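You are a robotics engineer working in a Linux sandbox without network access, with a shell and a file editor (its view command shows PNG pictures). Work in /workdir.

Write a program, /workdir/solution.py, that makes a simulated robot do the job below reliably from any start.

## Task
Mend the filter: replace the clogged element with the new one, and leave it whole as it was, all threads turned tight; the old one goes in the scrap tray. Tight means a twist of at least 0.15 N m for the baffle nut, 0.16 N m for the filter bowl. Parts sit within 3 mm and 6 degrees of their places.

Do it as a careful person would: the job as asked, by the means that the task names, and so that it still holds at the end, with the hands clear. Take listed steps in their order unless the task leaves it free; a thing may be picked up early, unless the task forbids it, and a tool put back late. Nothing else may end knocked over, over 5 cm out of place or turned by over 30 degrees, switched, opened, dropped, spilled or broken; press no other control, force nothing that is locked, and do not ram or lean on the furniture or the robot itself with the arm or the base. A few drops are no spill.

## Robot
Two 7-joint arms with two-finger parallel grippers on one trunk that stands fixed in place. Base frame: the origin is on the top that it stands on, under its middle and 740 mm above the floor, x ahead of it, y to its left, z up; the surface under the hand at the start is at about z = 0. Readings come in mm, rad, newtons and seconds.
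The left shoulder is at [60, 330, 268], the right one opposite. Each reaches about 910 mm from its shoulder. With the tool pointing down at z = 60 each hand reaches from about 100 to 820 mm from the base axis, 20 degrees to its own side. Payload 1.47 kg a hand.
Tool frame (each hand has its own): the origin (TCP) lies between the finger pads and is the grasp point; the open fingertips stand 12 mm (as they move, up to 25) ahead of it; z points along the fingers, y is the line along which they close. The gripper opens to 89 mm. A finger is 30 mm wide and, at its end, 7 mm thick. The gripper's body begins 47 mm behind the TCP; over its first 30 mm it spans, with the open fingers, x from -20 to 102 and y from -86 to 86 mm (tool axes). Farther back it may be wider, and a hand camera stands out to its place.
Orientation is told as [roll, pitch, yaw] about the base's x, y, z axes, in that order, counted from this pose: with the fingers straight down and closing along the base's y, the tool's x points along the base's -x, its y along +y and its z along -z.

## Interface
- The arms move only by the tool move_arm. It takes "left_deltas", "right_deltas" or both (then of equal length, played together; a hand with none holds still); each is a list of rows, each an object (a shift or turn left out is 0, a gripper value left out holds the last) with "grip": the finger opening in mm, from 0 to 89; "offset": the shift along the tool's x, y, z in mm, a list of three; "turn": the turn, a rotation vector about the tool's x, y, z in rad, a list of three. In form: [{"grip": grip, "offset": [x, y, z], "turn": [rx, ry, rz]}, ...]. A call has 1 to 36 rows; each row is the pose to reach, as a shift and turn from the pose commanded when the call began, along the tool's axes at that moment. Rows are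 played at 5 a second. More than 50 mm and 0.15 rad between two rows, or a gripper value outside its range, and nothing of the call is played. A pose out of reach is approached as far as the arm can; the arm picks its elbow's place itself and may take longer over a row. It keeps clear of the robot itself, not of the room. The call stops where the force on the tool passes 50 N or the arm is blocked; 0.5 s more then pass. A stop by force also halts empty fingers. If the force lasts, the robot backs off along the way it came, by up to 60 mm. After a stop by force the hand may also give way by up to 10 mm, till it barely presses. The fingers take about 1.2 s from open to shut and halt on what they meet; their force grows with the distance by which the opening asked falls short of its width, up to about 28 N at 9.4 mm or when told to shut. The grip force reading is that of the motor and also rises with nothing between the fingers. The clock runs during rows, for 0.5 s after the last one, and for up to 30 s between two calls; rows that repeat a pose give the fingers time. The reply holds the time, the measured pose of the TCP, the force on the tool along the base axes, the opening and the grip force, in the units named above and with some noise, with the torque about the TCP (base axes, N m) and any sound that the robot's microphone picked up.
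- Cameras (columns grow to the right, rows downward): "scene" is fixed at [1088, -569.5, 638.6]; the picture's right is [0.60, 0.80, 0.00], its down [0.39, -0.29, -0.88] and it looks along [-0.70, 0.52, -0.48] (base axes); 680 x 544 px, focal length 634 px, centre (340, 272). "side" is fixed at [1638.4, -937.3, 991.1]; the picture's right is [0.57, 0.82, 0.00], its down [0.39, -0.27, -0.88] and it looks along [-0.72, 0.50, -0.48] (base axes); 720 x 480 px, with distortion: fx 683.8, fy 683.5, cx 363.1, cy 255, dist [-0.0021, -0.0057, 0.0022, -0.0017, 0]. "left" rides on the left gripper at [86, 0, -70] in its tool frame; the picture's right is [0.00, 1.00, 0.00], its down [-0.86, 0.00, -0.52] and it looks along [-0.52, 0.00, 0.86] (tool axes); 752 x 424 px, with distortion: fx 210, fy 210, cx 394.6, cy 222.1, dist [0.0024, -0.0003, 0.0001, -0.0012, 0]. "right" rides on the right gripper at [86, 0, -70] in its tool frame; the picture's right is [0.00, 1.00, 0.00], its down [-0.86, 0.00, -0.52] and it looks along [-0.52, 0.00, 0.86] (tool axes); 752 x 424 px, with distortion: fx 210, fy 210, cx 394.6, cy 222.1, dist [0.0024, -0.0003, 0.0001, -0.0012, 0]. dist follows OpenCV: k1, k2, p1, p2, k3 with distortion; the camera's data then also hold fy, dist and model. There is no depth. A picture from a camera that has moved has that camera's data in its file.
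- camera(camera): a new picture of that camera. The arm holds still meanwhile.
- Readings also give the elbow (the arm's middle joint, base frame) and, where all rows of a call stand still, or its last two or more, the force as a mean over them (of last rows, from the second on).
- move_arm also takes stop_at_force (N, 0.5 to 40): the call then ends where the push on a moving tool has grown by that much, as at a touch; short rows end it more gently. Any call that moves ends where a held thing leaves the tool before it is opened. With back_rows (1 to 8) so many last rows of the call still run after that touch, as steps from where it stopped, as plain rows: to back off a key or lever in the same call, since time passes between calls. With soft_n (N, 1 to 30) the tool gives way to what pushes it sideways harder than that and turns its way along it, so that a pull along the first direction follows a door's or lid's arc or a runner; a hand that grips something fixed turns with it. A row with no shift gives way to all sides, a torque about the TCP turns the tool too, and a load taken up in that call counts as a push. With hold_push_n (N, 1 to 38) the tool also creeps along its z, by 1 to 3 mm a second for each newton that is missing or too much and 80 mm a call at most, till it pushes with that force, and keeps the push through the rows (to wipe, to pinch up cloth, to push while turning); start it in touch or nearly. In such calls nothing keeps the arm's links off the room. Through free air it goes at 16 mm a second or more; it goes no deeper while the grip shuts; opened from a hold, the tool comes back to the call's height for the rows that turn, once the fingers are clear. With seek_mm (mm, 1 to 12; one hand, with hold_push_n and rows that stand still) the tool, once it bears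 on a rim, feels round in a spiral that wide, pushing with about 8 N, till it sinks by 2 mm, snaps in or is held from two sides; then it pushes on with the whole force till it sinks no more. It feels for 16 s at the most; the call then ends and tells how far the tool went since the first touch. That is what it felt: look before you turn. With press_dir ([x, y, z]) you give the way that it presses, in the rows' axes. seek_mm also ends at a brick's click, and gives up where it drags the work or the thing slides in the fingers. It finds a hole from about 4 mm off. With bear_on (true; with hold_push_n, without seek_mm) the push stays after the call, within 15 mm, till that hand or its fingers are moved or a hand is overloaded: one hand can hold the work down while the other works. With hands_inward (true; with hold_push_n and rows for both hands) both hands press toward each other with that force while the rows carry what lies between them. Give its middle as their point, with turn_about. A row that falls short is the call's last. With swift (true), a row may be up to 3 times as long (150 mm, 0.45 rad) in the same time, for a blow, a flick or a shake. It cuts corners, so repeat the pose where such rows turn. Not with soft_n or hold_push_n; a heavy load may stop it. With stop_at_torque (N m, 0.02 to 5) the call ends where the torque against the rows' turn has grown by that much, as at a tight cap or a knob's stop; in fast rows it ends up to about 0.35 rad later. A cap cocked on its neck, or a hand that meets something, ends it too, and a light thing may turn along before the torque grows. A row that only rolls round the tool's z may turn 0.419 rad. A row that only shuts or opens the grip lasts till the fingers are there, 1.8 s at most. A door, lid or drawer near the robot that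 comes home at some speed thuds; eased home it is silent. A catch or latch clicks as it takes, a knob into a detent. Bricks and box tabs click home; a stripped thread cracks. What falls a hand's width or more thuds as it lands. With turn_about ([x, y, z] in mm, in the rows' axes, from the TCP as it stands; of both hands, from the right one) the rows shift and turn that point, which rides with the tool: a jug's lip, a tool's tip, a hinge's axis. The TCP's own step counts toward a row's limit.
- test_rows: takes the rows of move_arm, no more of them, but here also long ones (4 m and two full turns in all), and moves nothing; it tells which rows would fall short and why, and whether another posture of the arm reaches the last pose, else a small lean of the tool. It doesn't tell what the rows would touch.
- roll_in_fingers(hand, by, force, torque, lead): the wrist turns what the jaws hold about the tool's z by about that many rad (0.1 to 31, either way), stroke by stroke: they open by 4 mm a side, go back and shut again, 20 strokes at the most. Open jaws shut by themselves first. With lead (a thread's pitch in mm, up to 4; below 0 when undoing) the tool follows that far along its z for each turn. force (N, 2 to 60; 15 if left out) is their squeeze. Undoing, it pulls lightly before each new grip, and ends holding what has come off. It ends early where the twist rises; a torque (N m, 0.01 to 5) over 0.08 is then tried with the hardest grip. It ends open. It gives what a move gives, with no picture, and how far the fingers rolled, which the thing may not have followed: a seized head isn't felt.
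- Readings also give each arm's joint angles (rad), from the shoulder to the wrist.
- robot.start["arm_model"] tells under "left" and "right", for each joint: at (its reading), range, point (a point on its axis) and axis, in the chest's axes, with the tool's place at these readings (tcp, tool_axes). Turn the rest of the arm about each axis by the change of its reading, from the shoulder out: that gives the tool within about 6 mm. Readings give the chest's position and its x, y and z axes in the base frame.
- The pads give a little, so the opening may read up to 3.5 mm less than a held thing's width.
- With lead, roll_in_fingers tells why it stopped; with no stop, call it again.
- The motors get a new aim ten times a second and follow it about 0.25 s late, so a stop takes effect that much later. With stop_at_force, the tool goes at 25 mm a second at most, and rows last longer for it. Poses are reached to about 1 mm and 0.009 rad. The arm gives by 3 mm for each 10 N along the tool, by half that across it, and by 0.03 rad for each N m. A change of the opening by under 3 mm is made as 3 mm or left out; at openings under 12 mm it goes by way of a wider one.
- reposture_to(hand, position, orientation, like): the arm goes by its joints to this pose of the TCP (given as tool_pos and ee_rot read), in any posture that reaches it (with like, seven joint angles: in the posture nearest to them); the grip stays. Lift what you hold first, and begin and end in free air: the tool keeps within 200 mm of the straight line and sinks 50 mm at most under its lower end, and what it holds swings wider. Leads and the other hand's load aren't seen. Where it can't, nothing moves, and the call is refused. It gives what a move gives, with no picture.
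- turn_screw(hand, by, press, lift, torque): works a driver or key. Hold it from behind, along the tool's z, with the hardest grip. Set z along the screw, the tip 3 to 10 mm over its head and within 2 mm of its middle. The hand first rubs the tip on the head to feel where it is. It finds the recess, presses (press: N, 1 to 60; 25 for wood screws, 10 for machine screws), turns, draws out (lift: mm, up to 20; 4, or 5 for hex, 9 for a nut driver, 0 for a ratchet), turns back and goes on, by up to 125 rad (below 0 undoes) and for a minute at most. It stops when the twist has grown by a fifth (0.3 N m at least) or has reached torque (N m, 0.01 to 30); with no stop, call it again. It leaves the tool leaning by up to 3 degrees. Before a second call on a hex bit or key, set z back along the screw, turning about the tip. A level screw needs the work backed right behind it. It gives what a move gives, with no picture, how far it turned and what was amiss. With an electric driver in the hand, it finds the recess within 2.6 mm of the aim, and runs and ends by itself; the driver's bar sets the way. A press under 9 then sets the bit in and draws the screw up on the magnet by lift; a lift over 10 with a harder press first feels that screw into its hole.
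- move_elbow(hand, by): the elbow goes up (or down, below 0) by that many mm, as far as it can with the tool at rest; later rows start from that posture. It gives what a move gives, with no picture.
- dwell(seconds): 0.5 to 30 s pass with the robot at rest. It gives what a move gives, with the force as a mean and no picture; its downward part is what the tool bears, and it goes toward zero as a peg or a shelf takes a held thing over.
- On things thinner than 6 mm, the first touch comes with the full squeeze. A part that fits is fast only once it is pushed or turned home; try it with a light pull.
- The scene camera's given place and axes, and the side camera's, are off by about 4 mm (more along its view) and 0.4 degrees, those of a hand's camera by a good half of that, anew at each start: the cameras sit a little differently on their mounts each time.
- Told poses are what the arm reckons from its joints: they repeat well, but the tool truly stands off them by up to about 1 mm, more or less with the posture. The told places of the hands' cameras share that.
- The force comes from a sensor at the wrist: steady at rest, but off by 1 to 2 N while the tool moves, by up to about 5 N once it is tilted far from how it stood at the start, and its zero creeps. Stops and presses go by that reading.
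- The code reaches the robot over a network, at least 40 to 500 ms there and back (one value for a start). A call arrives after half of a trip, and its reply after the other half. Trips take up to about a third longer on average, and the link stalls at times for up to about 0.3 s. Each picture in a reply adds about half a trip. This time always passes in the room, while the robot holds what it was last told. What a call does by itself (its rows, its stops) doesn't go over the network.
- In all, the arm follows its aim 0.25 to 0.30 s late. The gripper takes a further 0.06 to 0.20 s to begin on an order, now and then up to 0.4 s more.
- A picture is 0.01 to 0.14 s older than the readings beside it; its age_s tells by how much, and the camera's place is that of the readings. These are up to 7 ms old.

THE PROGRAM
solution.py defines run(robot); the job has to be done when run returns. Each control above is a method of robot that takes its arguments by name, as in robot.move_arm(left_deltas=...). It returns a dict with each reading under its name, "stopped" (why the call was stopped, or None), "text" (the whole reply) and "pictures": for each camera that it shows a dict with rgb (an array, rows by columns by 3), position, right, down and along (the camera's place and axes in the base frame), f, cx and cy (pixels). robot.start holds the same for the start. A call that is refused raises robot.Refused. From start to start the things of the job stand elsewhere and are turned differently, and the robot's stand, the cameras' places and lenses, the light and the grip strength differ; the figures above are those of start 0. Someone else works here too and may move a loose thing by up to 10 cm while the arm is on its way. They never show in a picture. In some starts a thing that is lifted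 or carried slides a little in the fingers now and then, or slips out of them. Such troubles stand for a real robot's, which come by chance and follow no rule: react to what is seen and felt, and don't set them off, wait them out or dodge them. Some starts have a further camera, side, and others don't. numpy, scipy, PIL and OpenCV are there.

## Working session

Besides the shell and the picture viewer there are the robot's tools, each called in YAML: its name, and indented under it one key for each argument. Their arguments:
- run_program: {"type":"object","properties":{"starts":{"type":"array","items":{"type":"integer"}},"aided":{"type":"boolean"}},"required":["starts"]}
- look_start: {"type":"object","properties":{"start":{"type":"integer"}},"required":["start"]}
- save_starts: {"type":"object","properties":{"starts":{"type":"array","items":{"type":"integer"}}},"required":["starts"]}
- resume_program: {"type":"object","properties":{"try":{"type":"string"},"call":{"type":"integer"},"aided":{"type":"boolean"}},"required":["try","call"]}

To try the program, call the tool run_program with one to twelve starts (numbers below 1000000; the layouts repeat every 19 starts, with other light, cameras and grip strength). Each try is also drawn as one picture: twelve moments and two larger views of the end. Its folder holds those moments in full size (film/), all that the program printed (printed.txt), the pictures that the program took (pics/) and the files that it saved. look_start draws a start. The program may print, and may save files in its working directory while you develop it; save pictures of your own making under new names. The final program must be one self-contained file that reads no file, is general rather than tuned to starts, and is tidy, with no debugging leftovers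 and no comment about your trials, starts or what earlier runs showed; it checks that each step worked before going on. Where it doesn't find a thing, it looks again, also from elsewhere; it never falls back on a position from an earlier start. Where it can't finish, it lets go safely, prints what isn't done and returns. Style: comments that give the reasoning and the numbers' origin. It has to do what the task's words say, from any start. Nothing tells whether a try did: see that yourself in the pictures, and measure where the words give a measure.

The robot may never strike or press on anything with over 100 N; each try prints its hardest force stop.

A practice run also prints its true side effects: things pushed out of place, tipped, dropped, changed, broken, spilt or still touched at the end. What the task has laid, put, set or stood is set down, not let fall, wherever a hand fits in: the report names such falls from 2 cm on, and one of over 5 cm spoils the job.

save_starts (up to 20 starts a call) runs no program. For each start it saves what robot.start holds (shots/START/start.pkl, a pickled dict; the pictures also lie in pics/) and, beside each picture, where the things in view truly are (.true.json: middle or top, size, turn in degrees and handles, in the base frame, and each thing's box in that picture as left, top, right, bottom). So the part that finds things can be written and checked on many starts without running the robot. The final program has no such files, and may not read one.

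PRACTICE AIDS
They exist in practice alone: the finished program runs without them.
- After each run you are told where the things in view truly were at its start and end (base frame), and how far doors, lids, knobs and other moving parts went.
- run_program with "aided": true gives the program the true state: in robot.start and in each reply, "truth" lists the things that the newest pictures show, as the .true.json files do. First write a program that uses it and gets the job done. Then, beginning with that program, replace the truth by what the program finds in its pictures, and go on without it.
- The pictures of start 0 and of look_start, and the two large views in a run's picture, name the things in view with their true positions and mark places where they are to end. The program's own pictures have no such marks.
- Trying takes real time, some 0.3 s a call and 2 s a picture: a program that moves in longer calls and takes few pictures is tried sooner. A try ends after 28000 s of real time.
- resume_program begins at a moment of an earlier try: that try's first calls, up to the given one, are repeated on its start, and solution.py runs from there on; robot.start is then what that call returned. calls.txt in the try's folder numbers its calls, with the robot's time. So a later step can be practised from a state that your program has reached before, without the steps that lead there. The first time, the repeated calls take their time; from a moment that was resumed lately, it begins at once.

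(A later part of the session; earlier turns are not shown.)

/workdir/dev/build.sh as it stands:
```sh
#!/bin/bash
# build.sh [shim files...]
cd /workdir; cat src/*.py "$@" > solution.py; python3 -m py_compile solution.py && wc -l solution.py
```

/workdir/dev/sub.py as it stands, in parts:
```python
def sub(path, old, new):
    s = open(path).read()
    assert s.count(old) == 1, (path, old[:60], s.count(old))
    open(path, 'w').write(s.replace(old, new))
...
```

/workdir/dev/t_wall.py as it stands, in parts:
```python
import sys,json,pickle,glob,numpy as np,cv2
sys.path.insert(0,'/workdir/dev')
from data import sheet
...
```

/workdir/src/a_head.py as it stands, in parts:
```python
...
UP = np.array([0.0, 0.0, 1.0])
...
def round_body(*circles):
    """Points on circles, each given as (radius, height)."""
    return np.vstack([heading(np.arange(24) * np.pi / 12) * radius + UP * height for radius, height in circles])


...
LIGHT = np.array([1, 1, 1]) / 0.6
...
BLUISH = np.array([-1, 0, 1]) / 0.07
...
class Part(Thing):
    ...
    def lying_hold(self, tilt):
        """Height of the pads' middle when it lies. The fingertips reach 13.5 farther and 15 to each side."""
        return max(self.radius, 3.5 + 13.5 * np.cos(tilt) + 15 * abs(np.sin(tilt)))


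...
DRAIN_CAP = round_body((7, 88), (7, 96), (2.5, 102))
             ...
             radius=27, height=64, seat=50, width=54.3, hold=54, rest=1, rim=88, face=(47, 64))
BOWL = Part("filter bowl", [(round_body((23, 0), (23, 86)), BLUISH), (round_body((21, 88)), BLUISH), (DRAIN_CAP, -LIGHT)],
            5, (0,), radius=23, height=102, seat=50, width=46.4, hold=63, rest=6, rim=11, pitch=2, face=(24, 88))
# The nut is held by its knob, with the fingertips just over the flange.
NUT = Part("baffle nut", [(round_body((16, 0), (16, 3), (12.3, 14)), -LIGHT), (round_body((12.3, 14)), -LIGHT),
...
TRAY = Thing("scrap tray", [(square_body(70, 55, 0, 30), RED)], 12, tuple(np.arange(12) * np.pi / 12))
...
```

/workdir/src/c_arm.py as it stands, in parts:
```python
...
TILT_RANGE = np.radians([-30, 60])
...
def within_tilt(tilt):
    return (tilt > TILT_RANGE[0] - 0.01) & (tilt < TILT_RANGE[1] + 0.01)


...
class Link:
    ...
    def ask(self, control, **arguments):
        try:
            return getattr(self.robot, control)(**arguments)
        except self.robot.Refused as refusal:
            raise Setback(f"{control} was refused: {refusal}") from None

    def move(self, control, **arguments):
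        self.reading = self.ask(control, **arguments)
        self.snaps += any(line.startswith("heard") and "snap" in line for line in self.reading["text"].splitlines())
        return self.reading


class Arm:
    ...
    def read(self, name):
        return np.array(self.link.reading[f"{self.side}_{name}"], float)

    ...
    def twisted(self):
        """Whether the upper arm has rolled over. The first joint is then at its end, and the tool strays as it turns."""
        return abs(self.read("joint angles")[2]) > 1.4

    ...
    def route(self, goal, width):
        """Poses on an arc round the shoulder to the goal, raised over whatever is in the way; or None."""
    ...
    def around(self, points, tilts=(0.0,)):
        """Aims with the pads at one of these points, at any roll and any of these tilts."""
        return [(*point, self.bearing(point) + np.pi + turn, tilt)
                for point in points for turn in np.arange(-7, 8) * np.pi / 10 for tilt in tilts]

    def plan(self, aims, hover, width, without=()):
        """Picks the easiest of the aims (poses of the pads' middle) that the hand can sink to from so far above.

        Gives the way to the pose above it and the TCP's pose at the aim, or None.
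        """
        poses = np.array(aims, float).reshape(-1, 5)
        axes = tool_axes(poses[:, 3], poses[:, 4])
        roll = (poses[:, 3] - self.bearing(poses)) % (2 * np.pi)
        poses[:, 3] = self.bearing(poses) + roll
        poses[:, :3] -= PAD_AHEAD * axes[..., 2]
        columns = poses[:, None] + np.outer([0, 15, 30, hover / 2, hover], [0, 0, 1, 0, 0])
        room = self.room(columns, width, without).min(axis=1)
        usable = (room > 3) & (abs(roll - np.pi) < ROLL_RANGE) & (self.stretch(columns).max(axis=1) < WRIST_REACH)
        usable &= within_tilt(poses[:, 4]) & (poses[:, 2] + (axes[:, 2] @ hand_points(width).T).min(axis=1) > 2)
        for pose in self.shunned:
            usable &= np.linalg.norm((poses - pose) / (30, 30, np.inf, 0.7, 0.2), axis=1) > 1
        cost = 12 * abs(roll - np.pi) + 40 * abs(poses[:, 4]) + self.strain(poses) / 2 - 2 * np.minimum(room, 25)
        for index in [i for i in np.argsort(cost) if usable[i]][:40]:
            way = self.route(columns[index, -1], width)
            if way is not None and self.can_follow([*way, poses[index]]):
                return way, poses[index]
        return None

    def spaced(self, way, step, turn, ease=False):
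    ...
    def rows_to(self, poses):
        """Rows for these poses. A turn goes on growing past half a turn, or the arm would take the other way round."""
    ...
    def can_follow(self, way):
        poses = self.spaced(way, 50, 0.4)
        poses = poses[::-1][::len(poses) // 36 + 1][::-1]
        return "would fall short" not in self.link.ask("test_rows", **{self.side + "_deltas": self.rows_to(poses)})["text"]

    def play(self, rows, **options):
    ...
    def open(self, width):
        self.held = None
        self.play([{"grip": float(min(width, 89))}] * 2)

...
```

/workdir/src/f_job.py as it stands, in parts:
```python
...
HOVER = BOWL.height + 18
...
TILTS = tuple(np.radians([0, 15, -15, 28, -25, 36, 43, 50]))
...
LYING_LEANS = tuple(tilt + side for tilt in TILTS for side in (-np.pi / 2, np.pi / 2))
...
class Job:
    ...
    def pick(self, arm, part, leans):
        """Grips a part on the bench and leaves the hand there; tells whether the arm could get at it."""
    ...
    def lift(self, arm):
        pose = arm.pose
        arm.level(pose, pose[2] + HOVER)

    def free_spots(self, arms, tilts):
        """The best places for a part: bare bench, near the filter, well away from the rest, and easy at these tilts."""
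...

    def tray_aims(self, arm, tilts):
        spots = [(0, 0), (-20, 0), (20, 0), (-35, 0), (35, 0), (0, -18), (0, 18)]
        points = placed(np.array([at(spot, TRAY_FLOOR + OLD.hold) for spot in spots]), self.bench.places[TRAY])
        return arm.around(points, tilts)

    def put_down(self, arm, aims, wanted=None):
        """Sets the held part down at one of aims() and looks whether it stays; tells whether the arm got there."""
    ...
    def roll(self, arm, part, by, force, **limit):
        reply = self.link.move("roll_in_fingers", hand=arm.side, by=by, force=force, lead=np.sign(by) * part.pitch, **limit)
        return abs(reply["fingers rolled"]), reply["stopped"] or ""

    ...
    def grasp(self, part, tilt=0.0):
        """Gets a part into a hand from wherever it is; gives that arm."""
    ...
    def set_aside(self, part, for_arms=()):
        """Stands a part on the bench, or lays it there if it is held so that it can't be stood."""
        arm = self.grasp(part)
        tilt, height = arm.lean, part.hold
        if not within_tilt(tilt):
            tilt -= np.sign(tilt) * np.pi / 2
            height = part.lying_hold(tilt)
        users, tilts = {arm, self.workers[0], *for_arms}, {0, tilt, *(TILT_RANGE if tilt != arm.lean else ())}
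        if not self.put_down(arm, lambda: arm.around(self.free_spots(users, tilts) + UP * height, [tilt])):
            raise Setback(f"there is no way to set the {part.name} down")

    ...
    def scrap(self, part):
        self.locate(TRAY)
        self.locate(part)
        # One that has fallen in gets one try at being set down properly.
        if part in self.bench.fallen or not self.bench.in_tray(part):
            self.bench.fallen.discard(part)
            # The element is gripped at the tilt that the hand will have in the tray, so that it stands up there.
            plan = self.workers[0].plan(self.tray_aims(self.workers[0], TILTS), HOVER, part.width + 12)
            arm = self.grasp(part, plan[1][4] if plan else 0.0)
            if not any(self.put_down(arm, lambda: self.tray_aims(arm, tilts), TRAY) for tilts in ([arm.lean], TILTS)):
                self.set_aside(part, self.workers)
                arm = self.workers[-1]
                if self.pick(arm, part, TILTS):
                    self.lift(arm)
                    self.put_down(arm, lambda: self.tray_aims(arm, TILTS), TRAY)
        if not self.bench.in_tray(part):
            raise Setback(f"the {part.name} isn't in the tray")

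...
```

```bash
cd /workdir && cp -r src dev/src_034 && cat > /tmp/e.py <<'EOF'
import sys; sys.path.insert(0,'/workdir/dev')
from sub import *
sub(C, '''    def plan(self, aims, hover, width, without=()):
        """Picks the easiest of the aims (poses of the pads' middle) that the hand can sink to from so far above.

        Gives the way to the pose above it and the TCP's pose at the aim, or None.
        """
        poses''', '''    def rate(self, aims, hover, width, without=()):
        """The TCP's pose for each aim (a pose of the pads' middle), and the cost of sinking there from so far above."""
        poses''')
sub(C, '''        for index in [i for i in np.argsort(cost) if usable[i]][:40]:
            way = self.route(columns[index, -1], width)
            if way is not None and self.can_follow([*way, poses[index]]):
                return way, poses[index]
        return None
''', '''        return poses, np.where(usable, cost, np.inf)

    def plan(self, aims, hover, width, without=()):
        """Picks the easiest of the aims; gives the way to the pose above it and the TCP's pose at the aim, or None."""
        poses, costs = self.rate(aims, hover, width, without)
        for pose in poses[np.argsort(costs)[:min(np.isfinite(costs).sum(), 40)]]:
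            way = self.route(pose + (0, 0, hover, 0, 0), width)
            if way is not None and self.can_follow([*way, pose]):
                return way, pose
        return None
''')
sub(C, '''        """Whether the upper arm has rolled over. The first joint is then at its end, and the tool strays as it turns."""''',
 '''        """Whether the upper arm has rolled over. The first joint is then at its end, and the tool strays in turns."""''')
sub(C, '''        poses = poses[::-1][::len(poses) // 36 + 1][::-1]
        return "would fall short" not in self.link.ask("test_rows", **{self.side + "_deltas": self.rows_to(poses)})["text"]
''', '''        rows = self.rows_to(poses[::-1][::len(poses) // 36 + 1][::-1])
        return "would fall short" not in self.link.ask("test_rows", **{self.side + "_deltas": rows})["text"]
''')
sub(A, '''BOWL = Part("filter bowl", [(round_body((23, 0), (23, 86)), BLUISH), (round_body((21, 88)), BLUISH), (DRAIN_CAP, -LIGHT)],
            5, (0,), radius''', '''BOWL = Part("filter bowl", [(round_body((23, 0), (23, 86)), BLUISH), (round_body((21, 88)), BLUISH),
                            (DRAIN_CAP, -LIGHT)],
            5, (0,), radius''')
sub(F, '''        reply = self.link.move("roll_in_fingers", hand=arm.side, by=by, force=force, lead=np.sign(by) * part.pitch, **limit)
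''', '''        lead = part.pitch if by > 0 else -part.pitch
        reply = self.link.move("roll_in_fingers", hand=arm.side, by=by, force=force, lead=lead, **limit)
''')
sub(F, '''    def tray_aims(self, arm, tilts):
''', '''    def bench_aims(self, arm, part, users):
        """Aims that stand the held part on the bench, or else lay it so that it is easy to stand up from there."""
        if within_tilt(arm.lean):
            return arm.around(self.free_spots(users, {0, arm.lean}) + UP * part.hold, [arm.lean])
        tilt = arm.lean - np.sign(arm.lean) * np.pi / 2
        aims = np.array(arm.around(self.free_spots(users, {0, tilt}), [tilt]))
        grips = [aims + (0, 0, part.lying_hold(then), np.pi * (then * arm.lean > 0), then - tilt) for then in TILT_RANGE]
        costs = np.min([self.workers[0].rate(some, HOVER, part.width + 24)[1] for some in grips], axis=0)
        costs += arm.rate(aims := aims + (0, 0, part.lying_hold(tilt), 0, 0), HOVER, part.width + 12)[1] / 10
        return aims[np.argsort(costs)[:12]]

    def tray_aims(self, arm, tilts):
''')
sub(F, '''        """Stands a part on the bench, or lays it there if it is held so that it can't be stood."""
        arm = self.grasp(part)
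        tilt, height = arm.lean, part.hold
        if not within_tilt(tilt):
            tilt -= np.sign(tilt) * np.pi / 2
            height = part.lying_hold(tilt)
        users, tilts = {arm, self.workers[0], *for_arms}, {0, tilt, *(TILT_RANGE if tilt != arm.lean else ())}
        if not self.put_down(arm, lambda: arm.around(self.free_spots(users, tilts) + UP * height, [tilt])):
''', '''        arm = self.grasp(part)
        if not self.put_down(arm, lambda: self.bench_aims(arm, part, {arm, self.workers[0], *for_arms})):
''')
sub(F, '''                if self.pick(arm, part, TILTS):
                    self.lift(arm)
                    self.put_down(arm, lambda: self.tray_aims(arm, TILTS), TRAY)''', '''                if self.pick(arm, part, TILTS + LYING_LEANS):
                    self.lift(arm)
                    self.put_down(arm, lambda: self.tray_aims(arm, TILTS), TRAY)''')
EOF
python3 /tmp/e.py && cat dev/sub.py
```

```text
def sub(path, old, new):
    s = open(path).read()
    assert s.count(old) == 1, (path, old[:60], s.count(old))
    open(path, 'w').write(s.replace(old, new))
A, C, D, E, F = ('/workdir/src/' + n for n in ('a_head.py', 'c_arm.py', 'd_view.py', 'e_eyes.py', 'f_job.py'))
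```

```bash
cd /workdir && cat > /tmp/e.py <<'EOF'
import sys; sys.path.insert(0,'/workdir/dev')
from sub import *
s=open(F).read()
a=s.index("        aims = np.array(arm.around(self.free_spots(users, {0, tilt}), [tilt]))"); b=s.index("        return aims[np.argsort(costs)[:12]]")
sub(F, s[a:b], '''        aims = np.array(arm.around(self.free_spots(users, {0, tilt}) + UP * part.lying_hold(tilt), [tilt]))
        next_costs = []
        for then in TILT_RANGE:
            # One of the two tilts that stand it up comes from its other end.
            change = (0, 0, part.lying_hold(then) - part.lying_hold(tilt), np.pi * (then * arm.lean > 0), then - tilt)
            next_costs.append(self.workers[0].rate(aims + change, HOVER, part.width + 24)[1])
        costs = np.min(next_costs, axis=0) + arm.rate(aims, HOVER, part.width + 12)[1] / 10
''')
EOF
python3 /tmp/e.py && dev/build.sh dev/shim.py dev/exp_stress.py && awk 'length>120{print FILENAME": "FNR}' src/*.py
```

```text
1452 solution.py
```

run_program:
  starts: [1,6,13,9,15,17]
  aided: true

```text
start 1: the program ran to its end; ended at 594 s after 411 calls; force stops 0; side effects: none; picture: runs/035_start1/film.png
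truly, at the start (base frame, mm): new element middle [429.0, -139.0, 17.0], turned 120.0 degrees; baffle nut middle [207.0, -76.0, 103.0], turned -45.0 degrees; filter bowl middle [207.0, -76.0, 101.0], turned -45.0 degrees; bowl guard middle [207.0, -76.0, 82.0], turned -45.0 degrees; clogged element middle [207.0, -76.0, 79.0], turned -45.0 degrees; filter scrap top [85.0, 149.0, 4.0], turned -34.0 degrees; leaflet middle [490.0, 75.0, 133.0], turned -60.0 degrees
truly, at the end (base frame, mm): new element middle [381.0, -131.0, 13.0], turned 66.0 degrees; baffle nut middle [207.0, -76.0, 103.0], turned -45.0 degrees; filter bowl middle [207.0, -76.0, 101.0], turned -45.0 degrees; bowl guard middle [250.0, 55.0, 27.0], turned 61.0 degrees; clogged element middle [207.0, -76.0, 79.0], turned -45.0 degrees; filter scrap top [82.0, 152.0, 4.0], turned -33.0 degrees
guard t90 z27 gap185 ok t180 back_off1; ement t0 z17 gap59 ok t0 back_off1; guard t90 z27 gap22 ok t0 back_off1; ement t90 z13 gap19 ok t90 drag1 back_off1; guard t90 z27 gap41 ok t90 back_off1 survey1; ement t90 z13 gap10 ok t90 back_off5

start 6: the program ran to its end; ended at 428 s after 257 calls; force stops 0; side effects: none; picture: runs/035_start6/film.png
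truly, at the start (base frame, mm): new element middle [128.0, -91.0, 17.0], turned 119.0 degrees; baffle nut middle [193.0, -150.0, 103.0], turned -90.0 degrees; filter bowl middle [193.0, -150.0, 101.0], turned -90.0 degrees; bowl guard middle [193.0, -150.0, 82.0], turned -90.0 degrees; clogged element middle [193.0, -150.0, 79.0], turned -90.0 degrees; filter scrap top [192.0, 142.0, 4.0], turned -113.0 degrees; leaflet middle [590.0, -84.0, 133.0], turned -80.0 degrees
truly, at the end (base frame, mm): new element middle [373.0, -369.0, 17.0], turned -41.0 degrees; baffle nut middle [193.0, -150.0, 103.0], turned -90.0 degrees; filter bowl middle [193.0, -150.0, 101.0], turned -90.0 degrees; bowl guard middle [333.0, -200.0, 27.0], turned 117.0 degrees; clogged element middle [193.0, -150.0, 79.0], turned -90.0 degrees; filter scrap top [192.0, 142.0, 4.0], turned -113.0 degrees
guard t90 z27 gap89 ok t180 back_off1; ement t0 z17 gap58 ok t0 back_off1; guard t180 z32 gap37 ok t180 back_off1; ement t0 z17 gap52 ok t0 back_off1; guard t90 z27 gap-5 ok t90 back_off1; ement t0 z17 gap67 ok t0 back_off1

start 13: the program ran to its end; ended at 858 s after 506 calls; force stops 0; side effects: none; picture: runs/035_start13/film.png
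truly, at the start (base frame, mm): new element middle [457.0, -343.0, 17.0], turned 13.0 degrees; baffle nut middle [207.0, -217.0, 103.0], turned -45.0 degrees; filter bowl middle [207.0, -217.0, 101.0], turned -45.0 degrees; bowl guard middle [207.0, -217.0, 82.0], turned -45.0 degrees; clogged element middle [207.0, -217.0, 79.0], turned -45.0 degrees; filter scrap top [104.0, 102.0, 4.0], turned -67.0 degrees; leaflet middle [511.0, -69.0, 133.0], turned -32.0 degrees
truly, at the end (base frame, mm): new element middle [455.0, -373.0, 17.0], turned 85.0 degrees; baffle nut middle [207.0, -217.0, 103.0], turned -45.0 degrees; filter bowl middle [207.0, -217.0, 101.0], turned -45.0 degrees; bowl guard middle [38.0, -83.0, 27.0], turned -16.0 degrees; clogged element middle [207.0, -217.0, 79.0], turned -45.0 degrees; filter scrap top [104.0, 102.0, 4.0], turned -67.0 degrees
guard t90 z27 gap72 ok t0 back_off2; ement t0 z17 gap43 ok tNone back_off2; guard t90 z27 gap10 ok t90 back_off1; ement t180 z17 gap66 ok tNone back_off1; guard ? FAIL rd is out of reach drag8 back_off9 survey6; ement t180 z17 gap60 ok t180 back_off2

start 9: the program ran to its end; ended at 985 s after 531 calls; force stops 0; side effects: none; picture: runs/035_start9/film.png
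truly, at the start (base frame, mm): new element middle [618.0, -50.0, 17.0], turned -48.0 degrees; baffle nut middle [600.0, 57.0, 103.0], turned 180.0 degrees; filter bowl middle [600.0, 57.0, 101.0], turned 180.0 degrees; bowl guard middle [600.0, 57.0, 82.0], turned 180.0 degrees; clogged element middle [600.0, 57.0, 79.0], turned 180.0 degrees; filter scrap top [783.0, 122.0, 4.0], turned 161.0 degrees; leaflet middle [592.0, -322.0, 133.0], turned -171.0 degrees
truly, at the end (base frame, mm): new element middle [580.0, 258.0, 17.0], turned 3.0 degrees; baffle nut middle [600.0, 57.0, 103.0], turned 180.0 degrees; filter bowl middle [600.0, 57.0, 101.0], turned 180.0 degrees; bowl guard middle [70.0, -33.0, 27.0], turned 146.0 degrees; clogged element middle [600.0, 57.0, 79.0], turned 180.0 degrees; filter scrap top [783.0, 122.0, 4.0], turned 161.0 degrees
guard t90 z27 gap177 ok t180 back_off1; ement t0 z17 gap48 ok t0 back_off1; guard t90 z27 gap107 ok t0 back_off1 survey1; ement t180 z17 gap124 ok t180 back_off1; guard t90 z27 gap-18 FAIL rd is out of reach drag13 back_off9 survey5; ement t180 z17 gap49 ok t180 back_off1

start 15: the program ran to its end; ended at 1676 s after 829 calls; force stops 0; side effects: filter guard on the floor; picture: runs/035_start15/film.png
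truly, at the start (base frame, mm): new element middle [415.0, 123.0, 17.0], turned -167.0 degrees; baffle nut middle [600.0, 57.0, 103.0], turned 180.0 degrees; filter bowl middle [600.0, 57.0, 101.0], turned 180.0 degrees; bowl guard middle [600.0, 57.0, 82.0], turned 180.0 degrees; clogged element middle [600.0, 57.0, 79.0], turned 180.0 degrees; filter scrap top [866.0, 147.0, 4.0], turned 150.0 degrees; leaflet middle [593.0, -217.0, 133.0], turned 165.0 degrees
truly, at the end (base frame, mm): new element middle [602.0, 256.0, 13.0], turned -75.0 degrees; baffle nut middle [600.0, 57.0, 103.0], turned 180.0 degrees; filter bowl middle [600.0, 57.0, 101.0], turned 180.0 degrees; bowl guard middle [874.0, 2290.0, -713.0], turned -135.0 degrees; clogged element middle [600.0, 57.0, 79.0], turned 180.0 degrees; filter scrap top [866.0, 147.0, 4.0], turned 150.0 degrees
guard t180 z32 gap121 ok t180 back_off1; ement t90 z13 gap43 ok t90 back_off2; guard t90 z27 gap117 ok t0 back_off1; ement t90 z13 gap-40 FAIL nd the new element back_off9 survey3; guard t90 z27 gap63 ok tNone back_off2; guard t90 z-713 gap973 FAIL ind the bowl guard back_off9 survey8

start 17: the program ran to its end; ended at 577 s after 312 calls; force stops 0; side effects: none; picture: runs/035_start17/film.png
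truly, at the start (base frame, mm): new element middle [215.0, -222.0, 17.0], turned 127.0 degrees; baffle nut middle [193.0, 50.0, 103.0], turned -90.0 degrees; filter bowl middle [193.0, 50.0, 101.0], turned -90.0 degrees; bowl guard middle [193.0, 50.0, 82.0], turned -90.0 degrees; clogged element middle [193.0, 50.0, 79.0], turned -90.0 degrees; filter scrap top [217.0, 221.0, 4.0], turned -113.0 degrees; leaflet middle [508.0, -39.0, 133.0], turned -89.0 degrees; scrap tray middle [217.0, 221.0, 15.0], turned -113.0 degrees
truly, at the end (base frame, mm): new element middle [313.0, 50.0, 17.0], turned -64.0 degrees; baffle nut middle [193.0, 50.0, 103.0], turned -90.0 degrees; filter bowl middle [193.0, 50.0, 101.0], turned -90.0 degrees; bowl guard middle [232.0, -167.0, 32.0], turned 42.0 degrees; clogged element middle [193.0, 50.0, 79.0], turned -90.0 degrees; filter scrap top [217.0, 221.0, 4.0], turned -113.0 degrees
guard t180 z32 gap65 ok t180 back_off1; ement t90 z13 gap5 ok t90 back_off1; guard t90 z27 gap30 ok t90 back_off1; ement t0 z17 gap1 ok t0 back_off1; guard t180 z32 gap21 ok t180 back_off1; ement t0 z17 gap47 ok t0 back_off1
```

```bash
cd /workdir && grep -n -E "DROPPED|Setback|search new|>> locate|>> survey|RESULT" runs/035_start15/log.txt | awk '/DROPPED/{c++} c==4' | cut -c1-120 | head -30; echo; grep -n -E "DROPPED|Setback|>> drag|search bowl|-- plan.*\[|RESULT" runs/035_start13/log.txt | awk '/DROPPED/{c++} c==5' | cut -c1-120 | head -30
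```

```text
411:DROPPED ement t90 z13 gap-40 [602. 256.  13.]
416:>> locate new element
425:Setback: the new element didn't come to rest.
429:>> locate new element
438:Setback: the new element didn't come to rest.
447:>> locate new element
456:Setback: the new element didn't come to rest.
460:>> locate new element
469:Setback: the new element didn't come to rest.
479:>> locate new element
492:   search new element 3721 [443.64, 42.28, 0.0, 0.0, 0.0] s=0.05
493:   search new element 17150 [443.06, 52.13, 13.0, 4.65, 1.57] s=0.05
494:Setback: the new element isn't where it was.
499:>> locate new element
503:   search new element 9831 [518.78, 74.08, 0.0, 0.0, 0.0] s=0.07
504:   search new element 45199 [534.18, 72.71, 13.0, 3.13, 1.57] s=0.10
508:   search new element 9831 [522.99, 37.65, 0.0, 0.0, 0.0] s=0.16
509:   search new element 45199 [516.09, 53.54, 13.0, 1.5, 1.57] s=0.18
514:   search new element 9831 [546.35, 110.3, 0.0, 0.0, 0.0] s=0.12
515:   search new element 45199 [578.74, 108.8, 13.0, 1.58, 1.57] s=0.11
516:   search new element 11649 [523.05, 18.51, 0.0, 0.0, 0.0] s=0.10
517:   search new element 52510 [517.43, 34.0, 13.0, 4.75, 1.57] s=0.07
521:   search new element 8842 [679.64, 59.44, 0.0, 0.0, 0.0] s=0.09
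522:   search new element 40969 [770.1, 180.41, 13.0, 5.82, 1.57] s=0.11
526:   search new element 5822 [509.53, 291.23, 0.0, 0.0, 0.0] s=0.07
527:   search new element 27013 [514.21, 268.88, 13.0, 1.9, 1.57] s=0.07
532:   search new element 5518 [589.05, -16.33, 0.0, 0.0, 0.0] s=0.15
533:   search new element 25663 [575.21, -9.28, 13.0, 0.05, 1.57] s=0.19
534:>> survey _
541:   search new element 58311 [819.59, -452.89, 0.0, 0.0, 0.0] s=0.20

480:DROPPED guard ? None
489:   search bowl guard 2079 [46.6, -87.15, 0.0, 0.0, 0.0] s=0.17
490:   search bowl guard 29006 [30.09, -113.63, 27.0, 1.28, 1.57] s=0.54
495:>> drag right bowl guard
497:Setback: the bowl guard is out of reach.
504:   search bowl guard 2080 [46.94, -87.47, 0.0, 0.0, 0.0] s=0.16
505:   search bowl guard 28974 [30.22, -113.74, 27.0, 1.27, 1.57] s=0.54
510:>> drag right bowl guard
512:Setback: the bowl guard is out of reach.
525:   search bowl guard 3246 [401.8, -769.71, 0.0, 0.0, 0.0] s=0.05
526:   search bowl guard 45238 [419.96, -747.03, 27.0, 4.0, 1.57] s=0.06
530:   search bowl guard 3246 [515.3, -739.01, 0.0, 0.0, 0.0] s=0.06
531:   search bowl guard 45238 [510.79, -699.45, 27.0, 5.42, 1.57] s=0.06
536:   search bowl guard 3246 [628.92, -612.62, 0.0, 0.0, 0.0] s=0.07
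537:   search bowl guard 45238 [600.44, -762.53, 27.0, 3.48, 1.57] s=0.13
538:   search bowl guard 3717 [443.25, -797.7, 0.0, 0.0, 0.0] s=0.04
539:   search bowl guard 51888 [328.8, -725.31, 27.0, 5.5, 1.57] s=0.07
544:   search bowl guard 2874 [734.64, -181.38, 0.0, 0.0, 0.0] s=0.05
545:   search bowl guard 39993 [723.78, -547.3, 27.0, 3.92, 1.57] s=0.11
549:   search bowl guard 2775 [195.66, -535.6, 0.0, 0.0, 0.0] s=0.06
550:   search bowl guard 38767 [173.08, -551.49, 27.0, 5.51, 1.57] s=0.12
554:   search bowl guard 2440 [243.93, -671.76, 0.0, 0.0, 0.0] s=0.05
555:   search bowl guard 33913 [230.41, -698.36, 27.0, 0.8, 1.57] s=0.10
559:   search bowl guard 1656 [420.08, -866.34, 0.0, 0.0, 0.0] s=0.10
560:   search bowl guard 23230 [451.51, -843.35, 27.0, 3.93, 1.57] s=0.24
568:   search bowl guard 13807 [54.52, -93.77, 0.0, 0.0, 0.0] s=0.16
569:   search bowl guard 193167 [28.57, -116.25, 27.0, 1.24, 1.57] s=0.53
574:>> drag right bowl guard
576:Setback: the bowl guard is out of reach.
583:   search bowl guard 3302 [337.58, -712.75, 0.0, 0.0, 0.0] s=0.08
```

View /workdir/runs/035_start15/film.png

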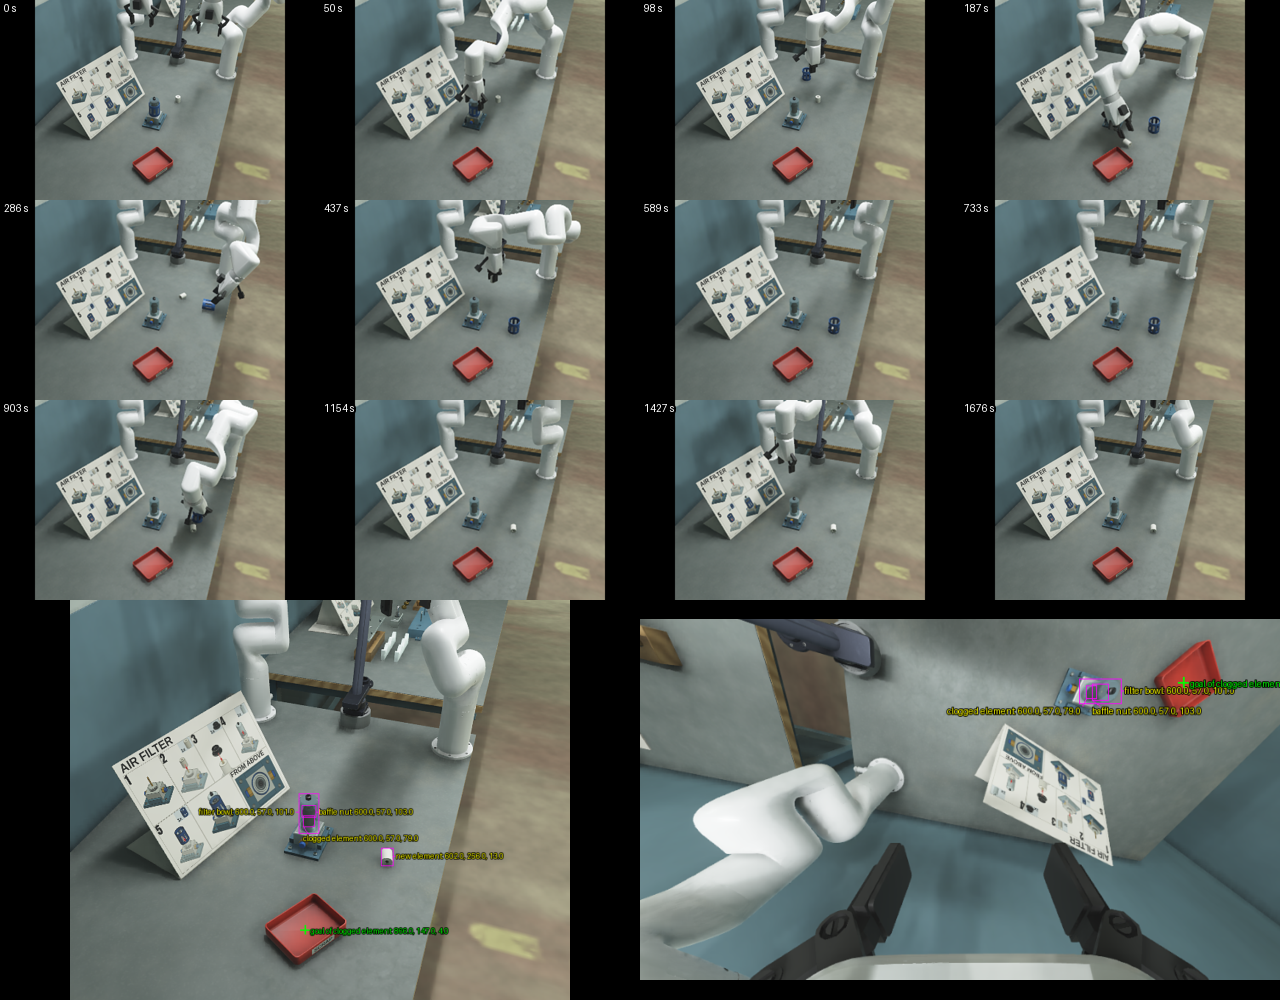

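```bash
cd /workdir && sed -n 385,440p runs/035_start15/log.txt | grep -v shot | cut -c1-190
```

```text
-- review left None -> False cpu 0.0
  414.1 l move [391.8, 102.2, 58.6] roll=3.14 t=1.05 w=26.7 F=[-0.1, 0.1, -0.7] J=[2.9, -2.3, 0.1] 
  416.8 l move [392.0, 101.4, 29.3] roll=3.14 t=1.05 w=26.7 F=[-0.3, 0.7, 0.0] J=[2.8, -2.3, -0.0] ["stopped in row 10 (left hand): the force on the tool changed by as much as was asked; the
-- touch [391.78, 101.78, 29.0, 2.54, 1.05] 29.0 -> 0.3 cpu 0.0
  418.5 l move [392.0, 101.4, 29.2] roll=3.14 t=1.05 w=37.9 F=[-0.5, 0.4, -0.2] J=[2.8, -2.3, -0.0] 
  420.9 l move [392.3, 101.7, 148.4] roll=3.14 t=1.04 w=37.9 F=[-0.6, 0.2, -0.9] J=[2.4, -1.7, 0.5] 
   fit new element [409.03, 89.35, 0.0, 0.0, 0.0] d [8.44, -6.13, 0.0] s=0.82
-- review left new element -> True cpu 0.1
>> locate new element
>> pick left new element _
-- plan _ 120 49.6 -> [409.03, 89.35, 35.0, 2.54, 0.0] cpu 0.0
  425.2 l move [408.9, 89.4, 155.4] roll=3.14 t=0.00 w=50.0 F=[0.2, 0.1, 0.0] J=[2.9, -1.7, 2.2] 
   fit new element [409.12, 89.52, 0.0, 0.0, 0.0] d [0.1, 0.17, 0.0] s=0.74
-- review left new element -> False cpu 0.1
  427.5 l move [409.1, 89.5, 91.0] roll=3.15 t=-0.00 w=50.0 F=[0.2, 0.1, 0.1] J=[2.9, -1.8, 2.1] 
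   fit new element [409.19, 89.49, 0.0, 0.0, 0.0] d [0.07, -0.03, 0.0] s=0.71
  429.3 l move [409.6, 89.3, 75.6] roll=3.14 t=-0.00 w=50.0 F=[0.4, 0.2, 0.1] J=[2.9, -1.9, 2.1] 
  432.5 l move [408.6, 89.9, 35.8] roll=3.14 t=0.01 w=50.0 F=[0.4, 0.1, 0.0] J=[3.0, -1.9, 2.0] 
  434.2 l move [408.6, 89.9, 36.0] roll=3.14 t=0.01 w=26.7 F=[0.2, 0.2, 0.0] J=[3.0, -1.9, 2.0] 
  437.2 l move [409.5, 89.7, 156.2] roll=3.14 t=0.00 w=26.7 F=[0.5, 0.1, -0.1] J=[2.9, -1.7, 2.2] 
  440.4 l move [570.2, 185.9, 133.8] roll=3.14 t=0.00 w=26.7 F=[0.3, -0.1, 0.0] J=[2.9, -1.9, 2.1] 
  442.0 l move [567.5, 134.3, 134.5] roll=3.23 t=0.00 w=35.6 F=[0.2, -0.1, 0.2] J=[3.1, -1.6, 1.8] ['left hand out of reach, approached as far as the arm can: row 4 (row 4: joint 1, 6 at its
DROPPED ement t90 z13 gap-40 [602. 256.  13.]
>> back_off False
  447.5 l move [566.5, 135.9, 151.6] roll=3.23 t=0.01 w=35.6 F=[0.1, -0.2, 0.1] J=[3.1, -1.6, 1.8] ['left hand out of reach, approached as far as the arm can: row 3 (row 3: joint 1, 6 at its
  448.9 l move [566.0, 137.0, 165.9] roll=3.23 t=0.01 w=35.6 F=[0.4, 0.0, -0.4] J=[3.1, -1.7, 1.9] ['left hand out of reach, approached as far as the arm can: row 3 (row 3: joint 1, 6 at its
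>> set_aside new element
>> locate new element
>> put_down left _
-- plan _ 120 37.6 -> [380.34, 135.89, 35.0, 2.6, 0.0] cpu 0.0
  452.2 l move [379.7, 135.6, 155.2] roll=3.14 t=-0.00 w=35.6 F=[0.2, 0.0, -0.5] J=[2.7, -1.5, 2.1] 
-- review left None -> False cpu 0.0
  454.5 l move [380.0, 135.2, 64.7] roll=3.15 t=-0.00 w=35.6 F=[0.3, 0.0, -0.1] J=[2.7, -1.7, 2.0] 
  457.5 l move [380.5, 136.0, 25.3] roll=3.14 t=0.00 w=35.6 F=[0.3, -0.2, -0.1] J=[2.7, -1.8, 1.9] 
-- touch [380.34, 135.89, 35.0, 2.6, 0.0] 35.0 -> None cpu 0.0
Setback: the new element didn't come to rest.
>> back_off
  462.1 l move [380.8, 136.6, 249.8] roll=3.14 t=0.00 w=35.6 F=[0.2, -0.1, -0.2] J=[2.6, -1.4, 2.3] 
>> set_aside new element
>> locate new element
>> put_down left _
-- plan _ 120 37.6 -> [400.34, 95.89, 35.0, 2.54, 0.0] cpu 0.0
  464.5 l move [400.5, 95.6, 155.2] roll=3.14 t=0.00 w=35.6 F=[0.5, 0.2, -0.5] J=[2.8, -1.7, 2.2] 
-- review left None -> False cpu 0.0
  466.9 l move [399.2, 95.2, 64.9] roll=3.14 t=0.00 w=35.6 F=[0.0, -0.1, -0.4] J=[2.9, -1.8, 2.0] 
  470.1 l move [400.4, 96.4, 25.0] roll=3.14 t=-0.01 w=35.6 F=[0.2, 0.1, 0.2] J=[2.9, -1.9, 2.0] 
-- touch [400.34, 95.89, 35.0, 2.54, 0.0] 35.0 -> None cpu 0.0
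Setback: the new element didn't come to rest.
>> back_off
  474.6 l move [400.1, 95.7, 250.2] roll=3.14 t=-0.01 w=35.6 F=[0.2, 0.0, -0.2] J=[2.8, -1.5, 2.3] 
```

```bash
cd /workdir && dev/build.sh dev/shim.py
```

```text
1390 solution.py
```

run_program:
  starts: [304,305,306,307,308,309,310,311,312,313]
  aided: true

```text
start 304: the program ran to its end; ended at 998 s after 199 calls; force stops 0; side effects: none; picture: runs/036_start304/film.png
truly, at the start (base frame, mm): new element middle [647.0, -43.0, 17.0], turned 54.0 degrees; baffle nut middle [500.0, -57.0, 103.0], turned 0.0 degrees; filter bowl middle [500.0, -57.0, 101.0], turned 0.0 degrees; bowl guard middle [500.0, -57.0, 82.0], turned 0.0 degrees; clogged element middle [500.0, -57.0, 79.0], turned 0.0 degrees; filter scrap top [199.0, -135.0, 4.0], turned 12.0 degrees
truly, at the end (base frame, mm): new element middle [500.0, -57.0, 79.0], turned 60.0 degrees; baffle nut middle [500.0, -57.0, 103.0], turned -54.0 degrees; filter bowl middle [500.0, -57.0, 101.0], turned 13.0 degrees; bowl guard middle [500.0, -57.0, 82.0], turned 0.0 degrees; clogged element middle [200.0, -138.0, 21.0], turned 58.0 degrees; filter scrap top [199.0, -135.0, 4.0], turned 12.0 degrees
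The filter is mended.

start 305: the program ran to its end; ended at 926 s after 200 calls; force stops 0; side effects: none; picture: runs/036_start305/film.png
truly, at the start (base frame, mm): new element middle [429.0, -139.0, 17.0], turned 120.0 degrees; baffle nut middle [207.0, -76.0, 103.0], turned -45.0 degrees; filter bowl middle [207.0, -76.0, 101.0], turned -45.0 degrees; bowl guard middle [207.0, -76.0, 82.0], turned -45.0 degrees; clogged element middle [207.0, -76.0, 79.0], turned -45.0 degrees; filter scrap top [85.0, 149.0, 4.0], turned -34.0 degrees; leaflet middle [490.0, 75.0, 133.0], turned -60.0 degrees; scrap tray middle [85.0, 149.0, 15.0], turned -34.0 degrees
truly, at the end (base frame, mm): new element middle [207.0, -76.0, 79.0], turned -171.0 degrees; baffle nut middle [207.0, -76.0, 103.0], turned -63.0 degrees; filter bowl middle [207.0, -76.0, 101.0], turned -32.0 degrees; bowl guard middle [207.0, -76.0, 82.0], turned -45.0 degrees; clogged element middle [86.0, 148.0, 21.0], turned -36.0 degrees; filter scrap top [85.0, 149.0, 4.0], turned -34.0 degrees
The filter is mended.

start 306: the program ran to its end; ended at 982 s after 200 calls; force stops 0; side effects: none; picture: runs/036_start306/film.png
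truly, at the start (base frame, mm): new element middle [496.0, 158.0, 17.0], turned -33.0 degrees; baffle nut middle [600.0, 57.0, 103.0], turned 180.0 degrees; filter bowl middle [600.0, 57.0, 101.0], turned 180.0 degrees; bowl guard middle [600.0, 57.0, 82.0], turned 180.0 degrees; clogged element middle [600.0, 57.0, 79.0], turned 180.0 degrees; filter scrap top [767.0, 48.0, 4.0], turned -174.0 degrees
truly, at the end (base frame, mm): new element middle [600.0, 58.0, 79.0], turned -38.0 degrees; baffle nut middle [600.0, 57.0, 103.0], turned 177.0 degrees; filter bowl middle [600.0, 57.0, 101.0], turned -168.0 degrees; bowl guard middle [600.0, 57.0, 82.0], turned 180.0 degrees; clogged element middle [768.0, 48.0, 21.0], turned -157.0 degrees; filter scrap top [767.0, 48.0, 4.0], turned -174.0 degrees
The filter is mended.

start 307: the program ran to its end; ended at 976 s after 197 calls; force stops 0; side effects: none; picture: runs/036_start307/film.png
truly, at the start (base frame, mm): new element middle [369.0, -247.0, 17.0], turned -152.0 degrees; baffle nut middle [172.0, -182.0, 103.0], turned -45.0 degrees; filter bowl middle [172.0, -182.0, 101.0], turned -45.0 degrees; bowl guard middle [172.0, -182.0, 82.0], turned -45.0 degrees; clogged element middle [172.0, -182.0, 79.0], turned -45.0 degrees; filter scrap top [108.0, 106.0, 4.0], turned -74.0 degrees; leaflet middle [474.0, 41.0, 133.0], turned -48.0 degrees; scrap tray middle [108.0, 106.0, 15.0], turned -74.0 degrees
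truly, at the end (base frame, mm): new element middle [172.0, -182.0, 79.0], turned -114.0 degrees; baffle nut middle [172.0, -182.0, 103.0], turned -70.0 degrees; filter bowl middle [172.0, -182.0, 101.0], turned -31.0 degrees; bowl guard middle [172.0, -182.0, 82.0], turned -45.0 degrees; clogged element middle [108.0, 107.0, 21.0], turned -68.0 degrees; filter scrap top [108.0, 106.0, 4.0], turned -74.0 degrees
The filter is mended.

start 308: the program ran to its end; ended at 918 s after 209 calls; force stops 0; side effects: none; picture: runs/036_start308/film.png
truly, at the start (base frame, mm): new element middle [424.0, -161.0, 17.0], turned 67.0 degrees; baffle nut middle [313.0, -182.0, 103.0], turned -45.0 degrees; filter bowl middle [313.0, -182.0, 101.0], turned -45.0 degrees; bowl guard middle [313.0, -182.0, 82.0], turned -45.0 degrees; clogged element middle [313.0, -182.0, 79.0], turned -45.0 degrees; filter scrap top [154.0, 95.0, 4.0], turned -23.0 degrees; leaflet middle [524.0, 116.0, 133.0], turned -65.0 degrees
truly, at the end (base frame, mm): new element middle [314.0, -182.0, 79.0], turned 65.0 degrees; baffle nut middle [313.0, -182.0, 103.0], turned -53.0 degrees; filter bowl middle [313.0, -182.0, 101.0], turned -32.0 degrees; bowl guard middle [313.0, -182.0, 82.0], turned -42.0 degrees; clogged element middle [152.0, 92.0, 21.0], turned 3.0 degrees; filter scrap top [154.0, 95.0, 4.0], turned -23.0 degrees
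Setback: the new element has moved.
The filter is mended.

start 309: the program ran to its end; ended at 979 s after 208 calls; force stops 0; side effects: none; picture: runs/036_start309/film.png
truly, at the start (base frame, mm): new element middle [488.0, -53.0, 17.0], turned -142.0 degrees; baffle nut middle [600.0, 57.0, 103.0], turned 180.0 degrees; filter bowl middle [600.0, 57.0, 101.0], turned 180.0 degrees; bowl guard middle [600.0, 57.0, 82.0], turned 180.0 degrees; clogged element middle [600.0, 57.0, 79.0], turned 180.0 degrees; filter scrap top [832.0, 154.0, 4.0], turned 147.0 degrees
truly, at the end (base frame, mm): new element middle [600.0, 57.0, 79.0], turned -85.0 degrees; baffle nut middle [600.0, 57.0, 103.0], turned 177.0 degrees; filter bowl middle [600.0, 57.0, 101.0], turned -162.0 degrees; bowl guard middle [600.0, 57.0, 82.0], turned 180.0 degrees; clogged element middle [816.0, 163.0, 21.0], turned -174.0 degrees; filter scrap top [832.0, 154.0, 4.0], turned 147.0 degrees
Setback: the new element has moved.
The filter is mended.

start 310: the program ran to its end; ended at 920 s after 197 calls; force stops 0; side effects: none; picture: runs/036_start310/film.png
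truly, at the start (base frame, mm): new element middle [128.0, -91.0, 17.0], turned 119.0 degrees; baffle nut middle [193.0, -150.0, 103.0], turned -90.0 degrees; filter bowl middle [193.0, -150.0, 101.0], turned -90.0 degrees; bowl guard middle [193.0, -150.0, 82.0], turned -90.0 degrees; clogged element middle [193.0, -150.0, 79.0], turned -90.0 degrees; filter scrap top [192.0, 142.0, 4.0], turned -113.0 degrees; leaflet middle [590.0, -84.0, 133.0], turned -80.0 degrees
truly, at the end (base frame, mm): new element middle [193.0, -149.0, 79.0], turned -171.0 degrees; baffle nut middle [193.0, -150.0, 103.0], turned -115.0 degrees; filter bowl middle [193.0, -150.0, 101.0], turned -74.0 degrees; bowl guard middle [193.0, -150.0, 82.0], turned -90.0 degrees; clogged element middle [200.0, 162.0, 21.0], turned -70.0 degrees; filter scrap top [192.0, 142.0, 4.0], turned -113.0 degrees
The filter is mended.

start 311: the program ran to its end; ended at 934 s after 209 calls; force stops 0; side effects: none; picture: runs/036_start311/film.png
truly, at the start (base frame, mm): new element middle [514.0, -351.0, 17.0], turned 170.0 degrees; baffle nut middle [278.0, -146.0, 103.0], turned -45.0 degrees; filter bowl middle [278.0, -146.0, 101.0], turned -45.0 degrees; bowl guard middle [278.0, -146.0, 82.0], turned -45.0 degrees; clogged element middle [278.0, -146.0, 79.0], turned -45.0 degrees; filter scrap top [180.0, 86.0, 4.0], turned -81.0 degrees; leaflet middle [510.0, 89.0, 133.0], turned -51.0 degrees
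truly, at the end (base frame, mm): new element middle [277.0, -146.0, 79.0], turned -147.0 degrees; baffle nut middle [278.0, -146.0, 103.0], turned -79.0 degrees; filter bowl middle [278.0, -146.0, 101.0], turned -35.0 degrees; bowl guard middle [278.0, -146.0, 82.0], turned -46.0 degrees; clogged element middle [181.0, 90.0, 21.0], turned -65.0 degrees; filter scrap top [180.0, 86.0, 4.0], turned -81.0 degrees
The filter is mended.

start 312: the program ran to its end; ended at 992 s after 200 calls; force stops 0; side effects: none; picture: runs/036_start312/film.png
truly, at the start (base frame, mm): new element middle [538.0, 174.0, 17.0], turned -69.0 degrees; baffle nut middle [600.0, 57.0, 103.0], turned 180.0 degrees; filter bowl middle [600.0, 57.0, 101.0], turned 180.0 degrees; bowl guard middle [600.0, 57.0, 82.0], turned 180.0 degrees; clogged element middle [600.0, 57.0, 79.0], turned 180.0 degrees; filter scrap top [870.0, -4.0, 4.0], turned -173.0 degrees
truly, at the end (base frame, mm): new element middle [600.0, 57.0, 79.0], turned -78.0 degrees; baffle nut middle [600.0, 57.0, 103.0], turned 157.0 degrees; filter bowl middle [600.0, 57.0, 101.0], turned -167.0 degrees; bowl guard middle [600.0, 57.0, 82.0], turned -180.0 degrees; clogged element middle [854.0, -10.0, 21.0], turned -177.0 degrees; filter scrap top [870.0, -4.0, 4.0], turned -173.0 degrees
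The filter is mended.

start 313: the program ran to its end; ended at 971 s after 197 calls; force stops 0; side effects: none; picture: runs/036_start313/film.png
truly, at the start (base frame, mm): new element middle [618.0, -50.0, 17.0], turned -48.0 degrees; baffle nut middle [600.0, 57.0, 103.0], turned 180.0 degrees; filter bowl middle [600.0, 57.0, 101.0], turned 180.0 degrees; bowl guard middle [600.0, 57.0, 82.0], turned 180.0 degrees; clogged element middle [600.0, 57.0, 79.0], turned 180.0 degrees; filter scrap top [783.0, 122.0, 4.0], turned 161.0 degrees; leaflet middle [592.0, -322.0, 133.0], turned -171.0 degrees
truly, at the end (base frame, mm): new element middle [600.0, 57.0, 79.0], turned -24.0 degrees; baffle nut middle [600.0, 57.0, 103.0], turned 169.0 degrees; filter bowl middle [600.0, 57.0, 101.0], turned -167.0 degrees; bowl guard middle [600.0, 57.0, 82.0], turned 179.0 degrees; clogged element middle [769.0, 128.0, 21.0], turned -168.0 degrees; filter scrap top [783.0, 122.0, 4.0], turned 161.0 degrees
The filter is mended.
```

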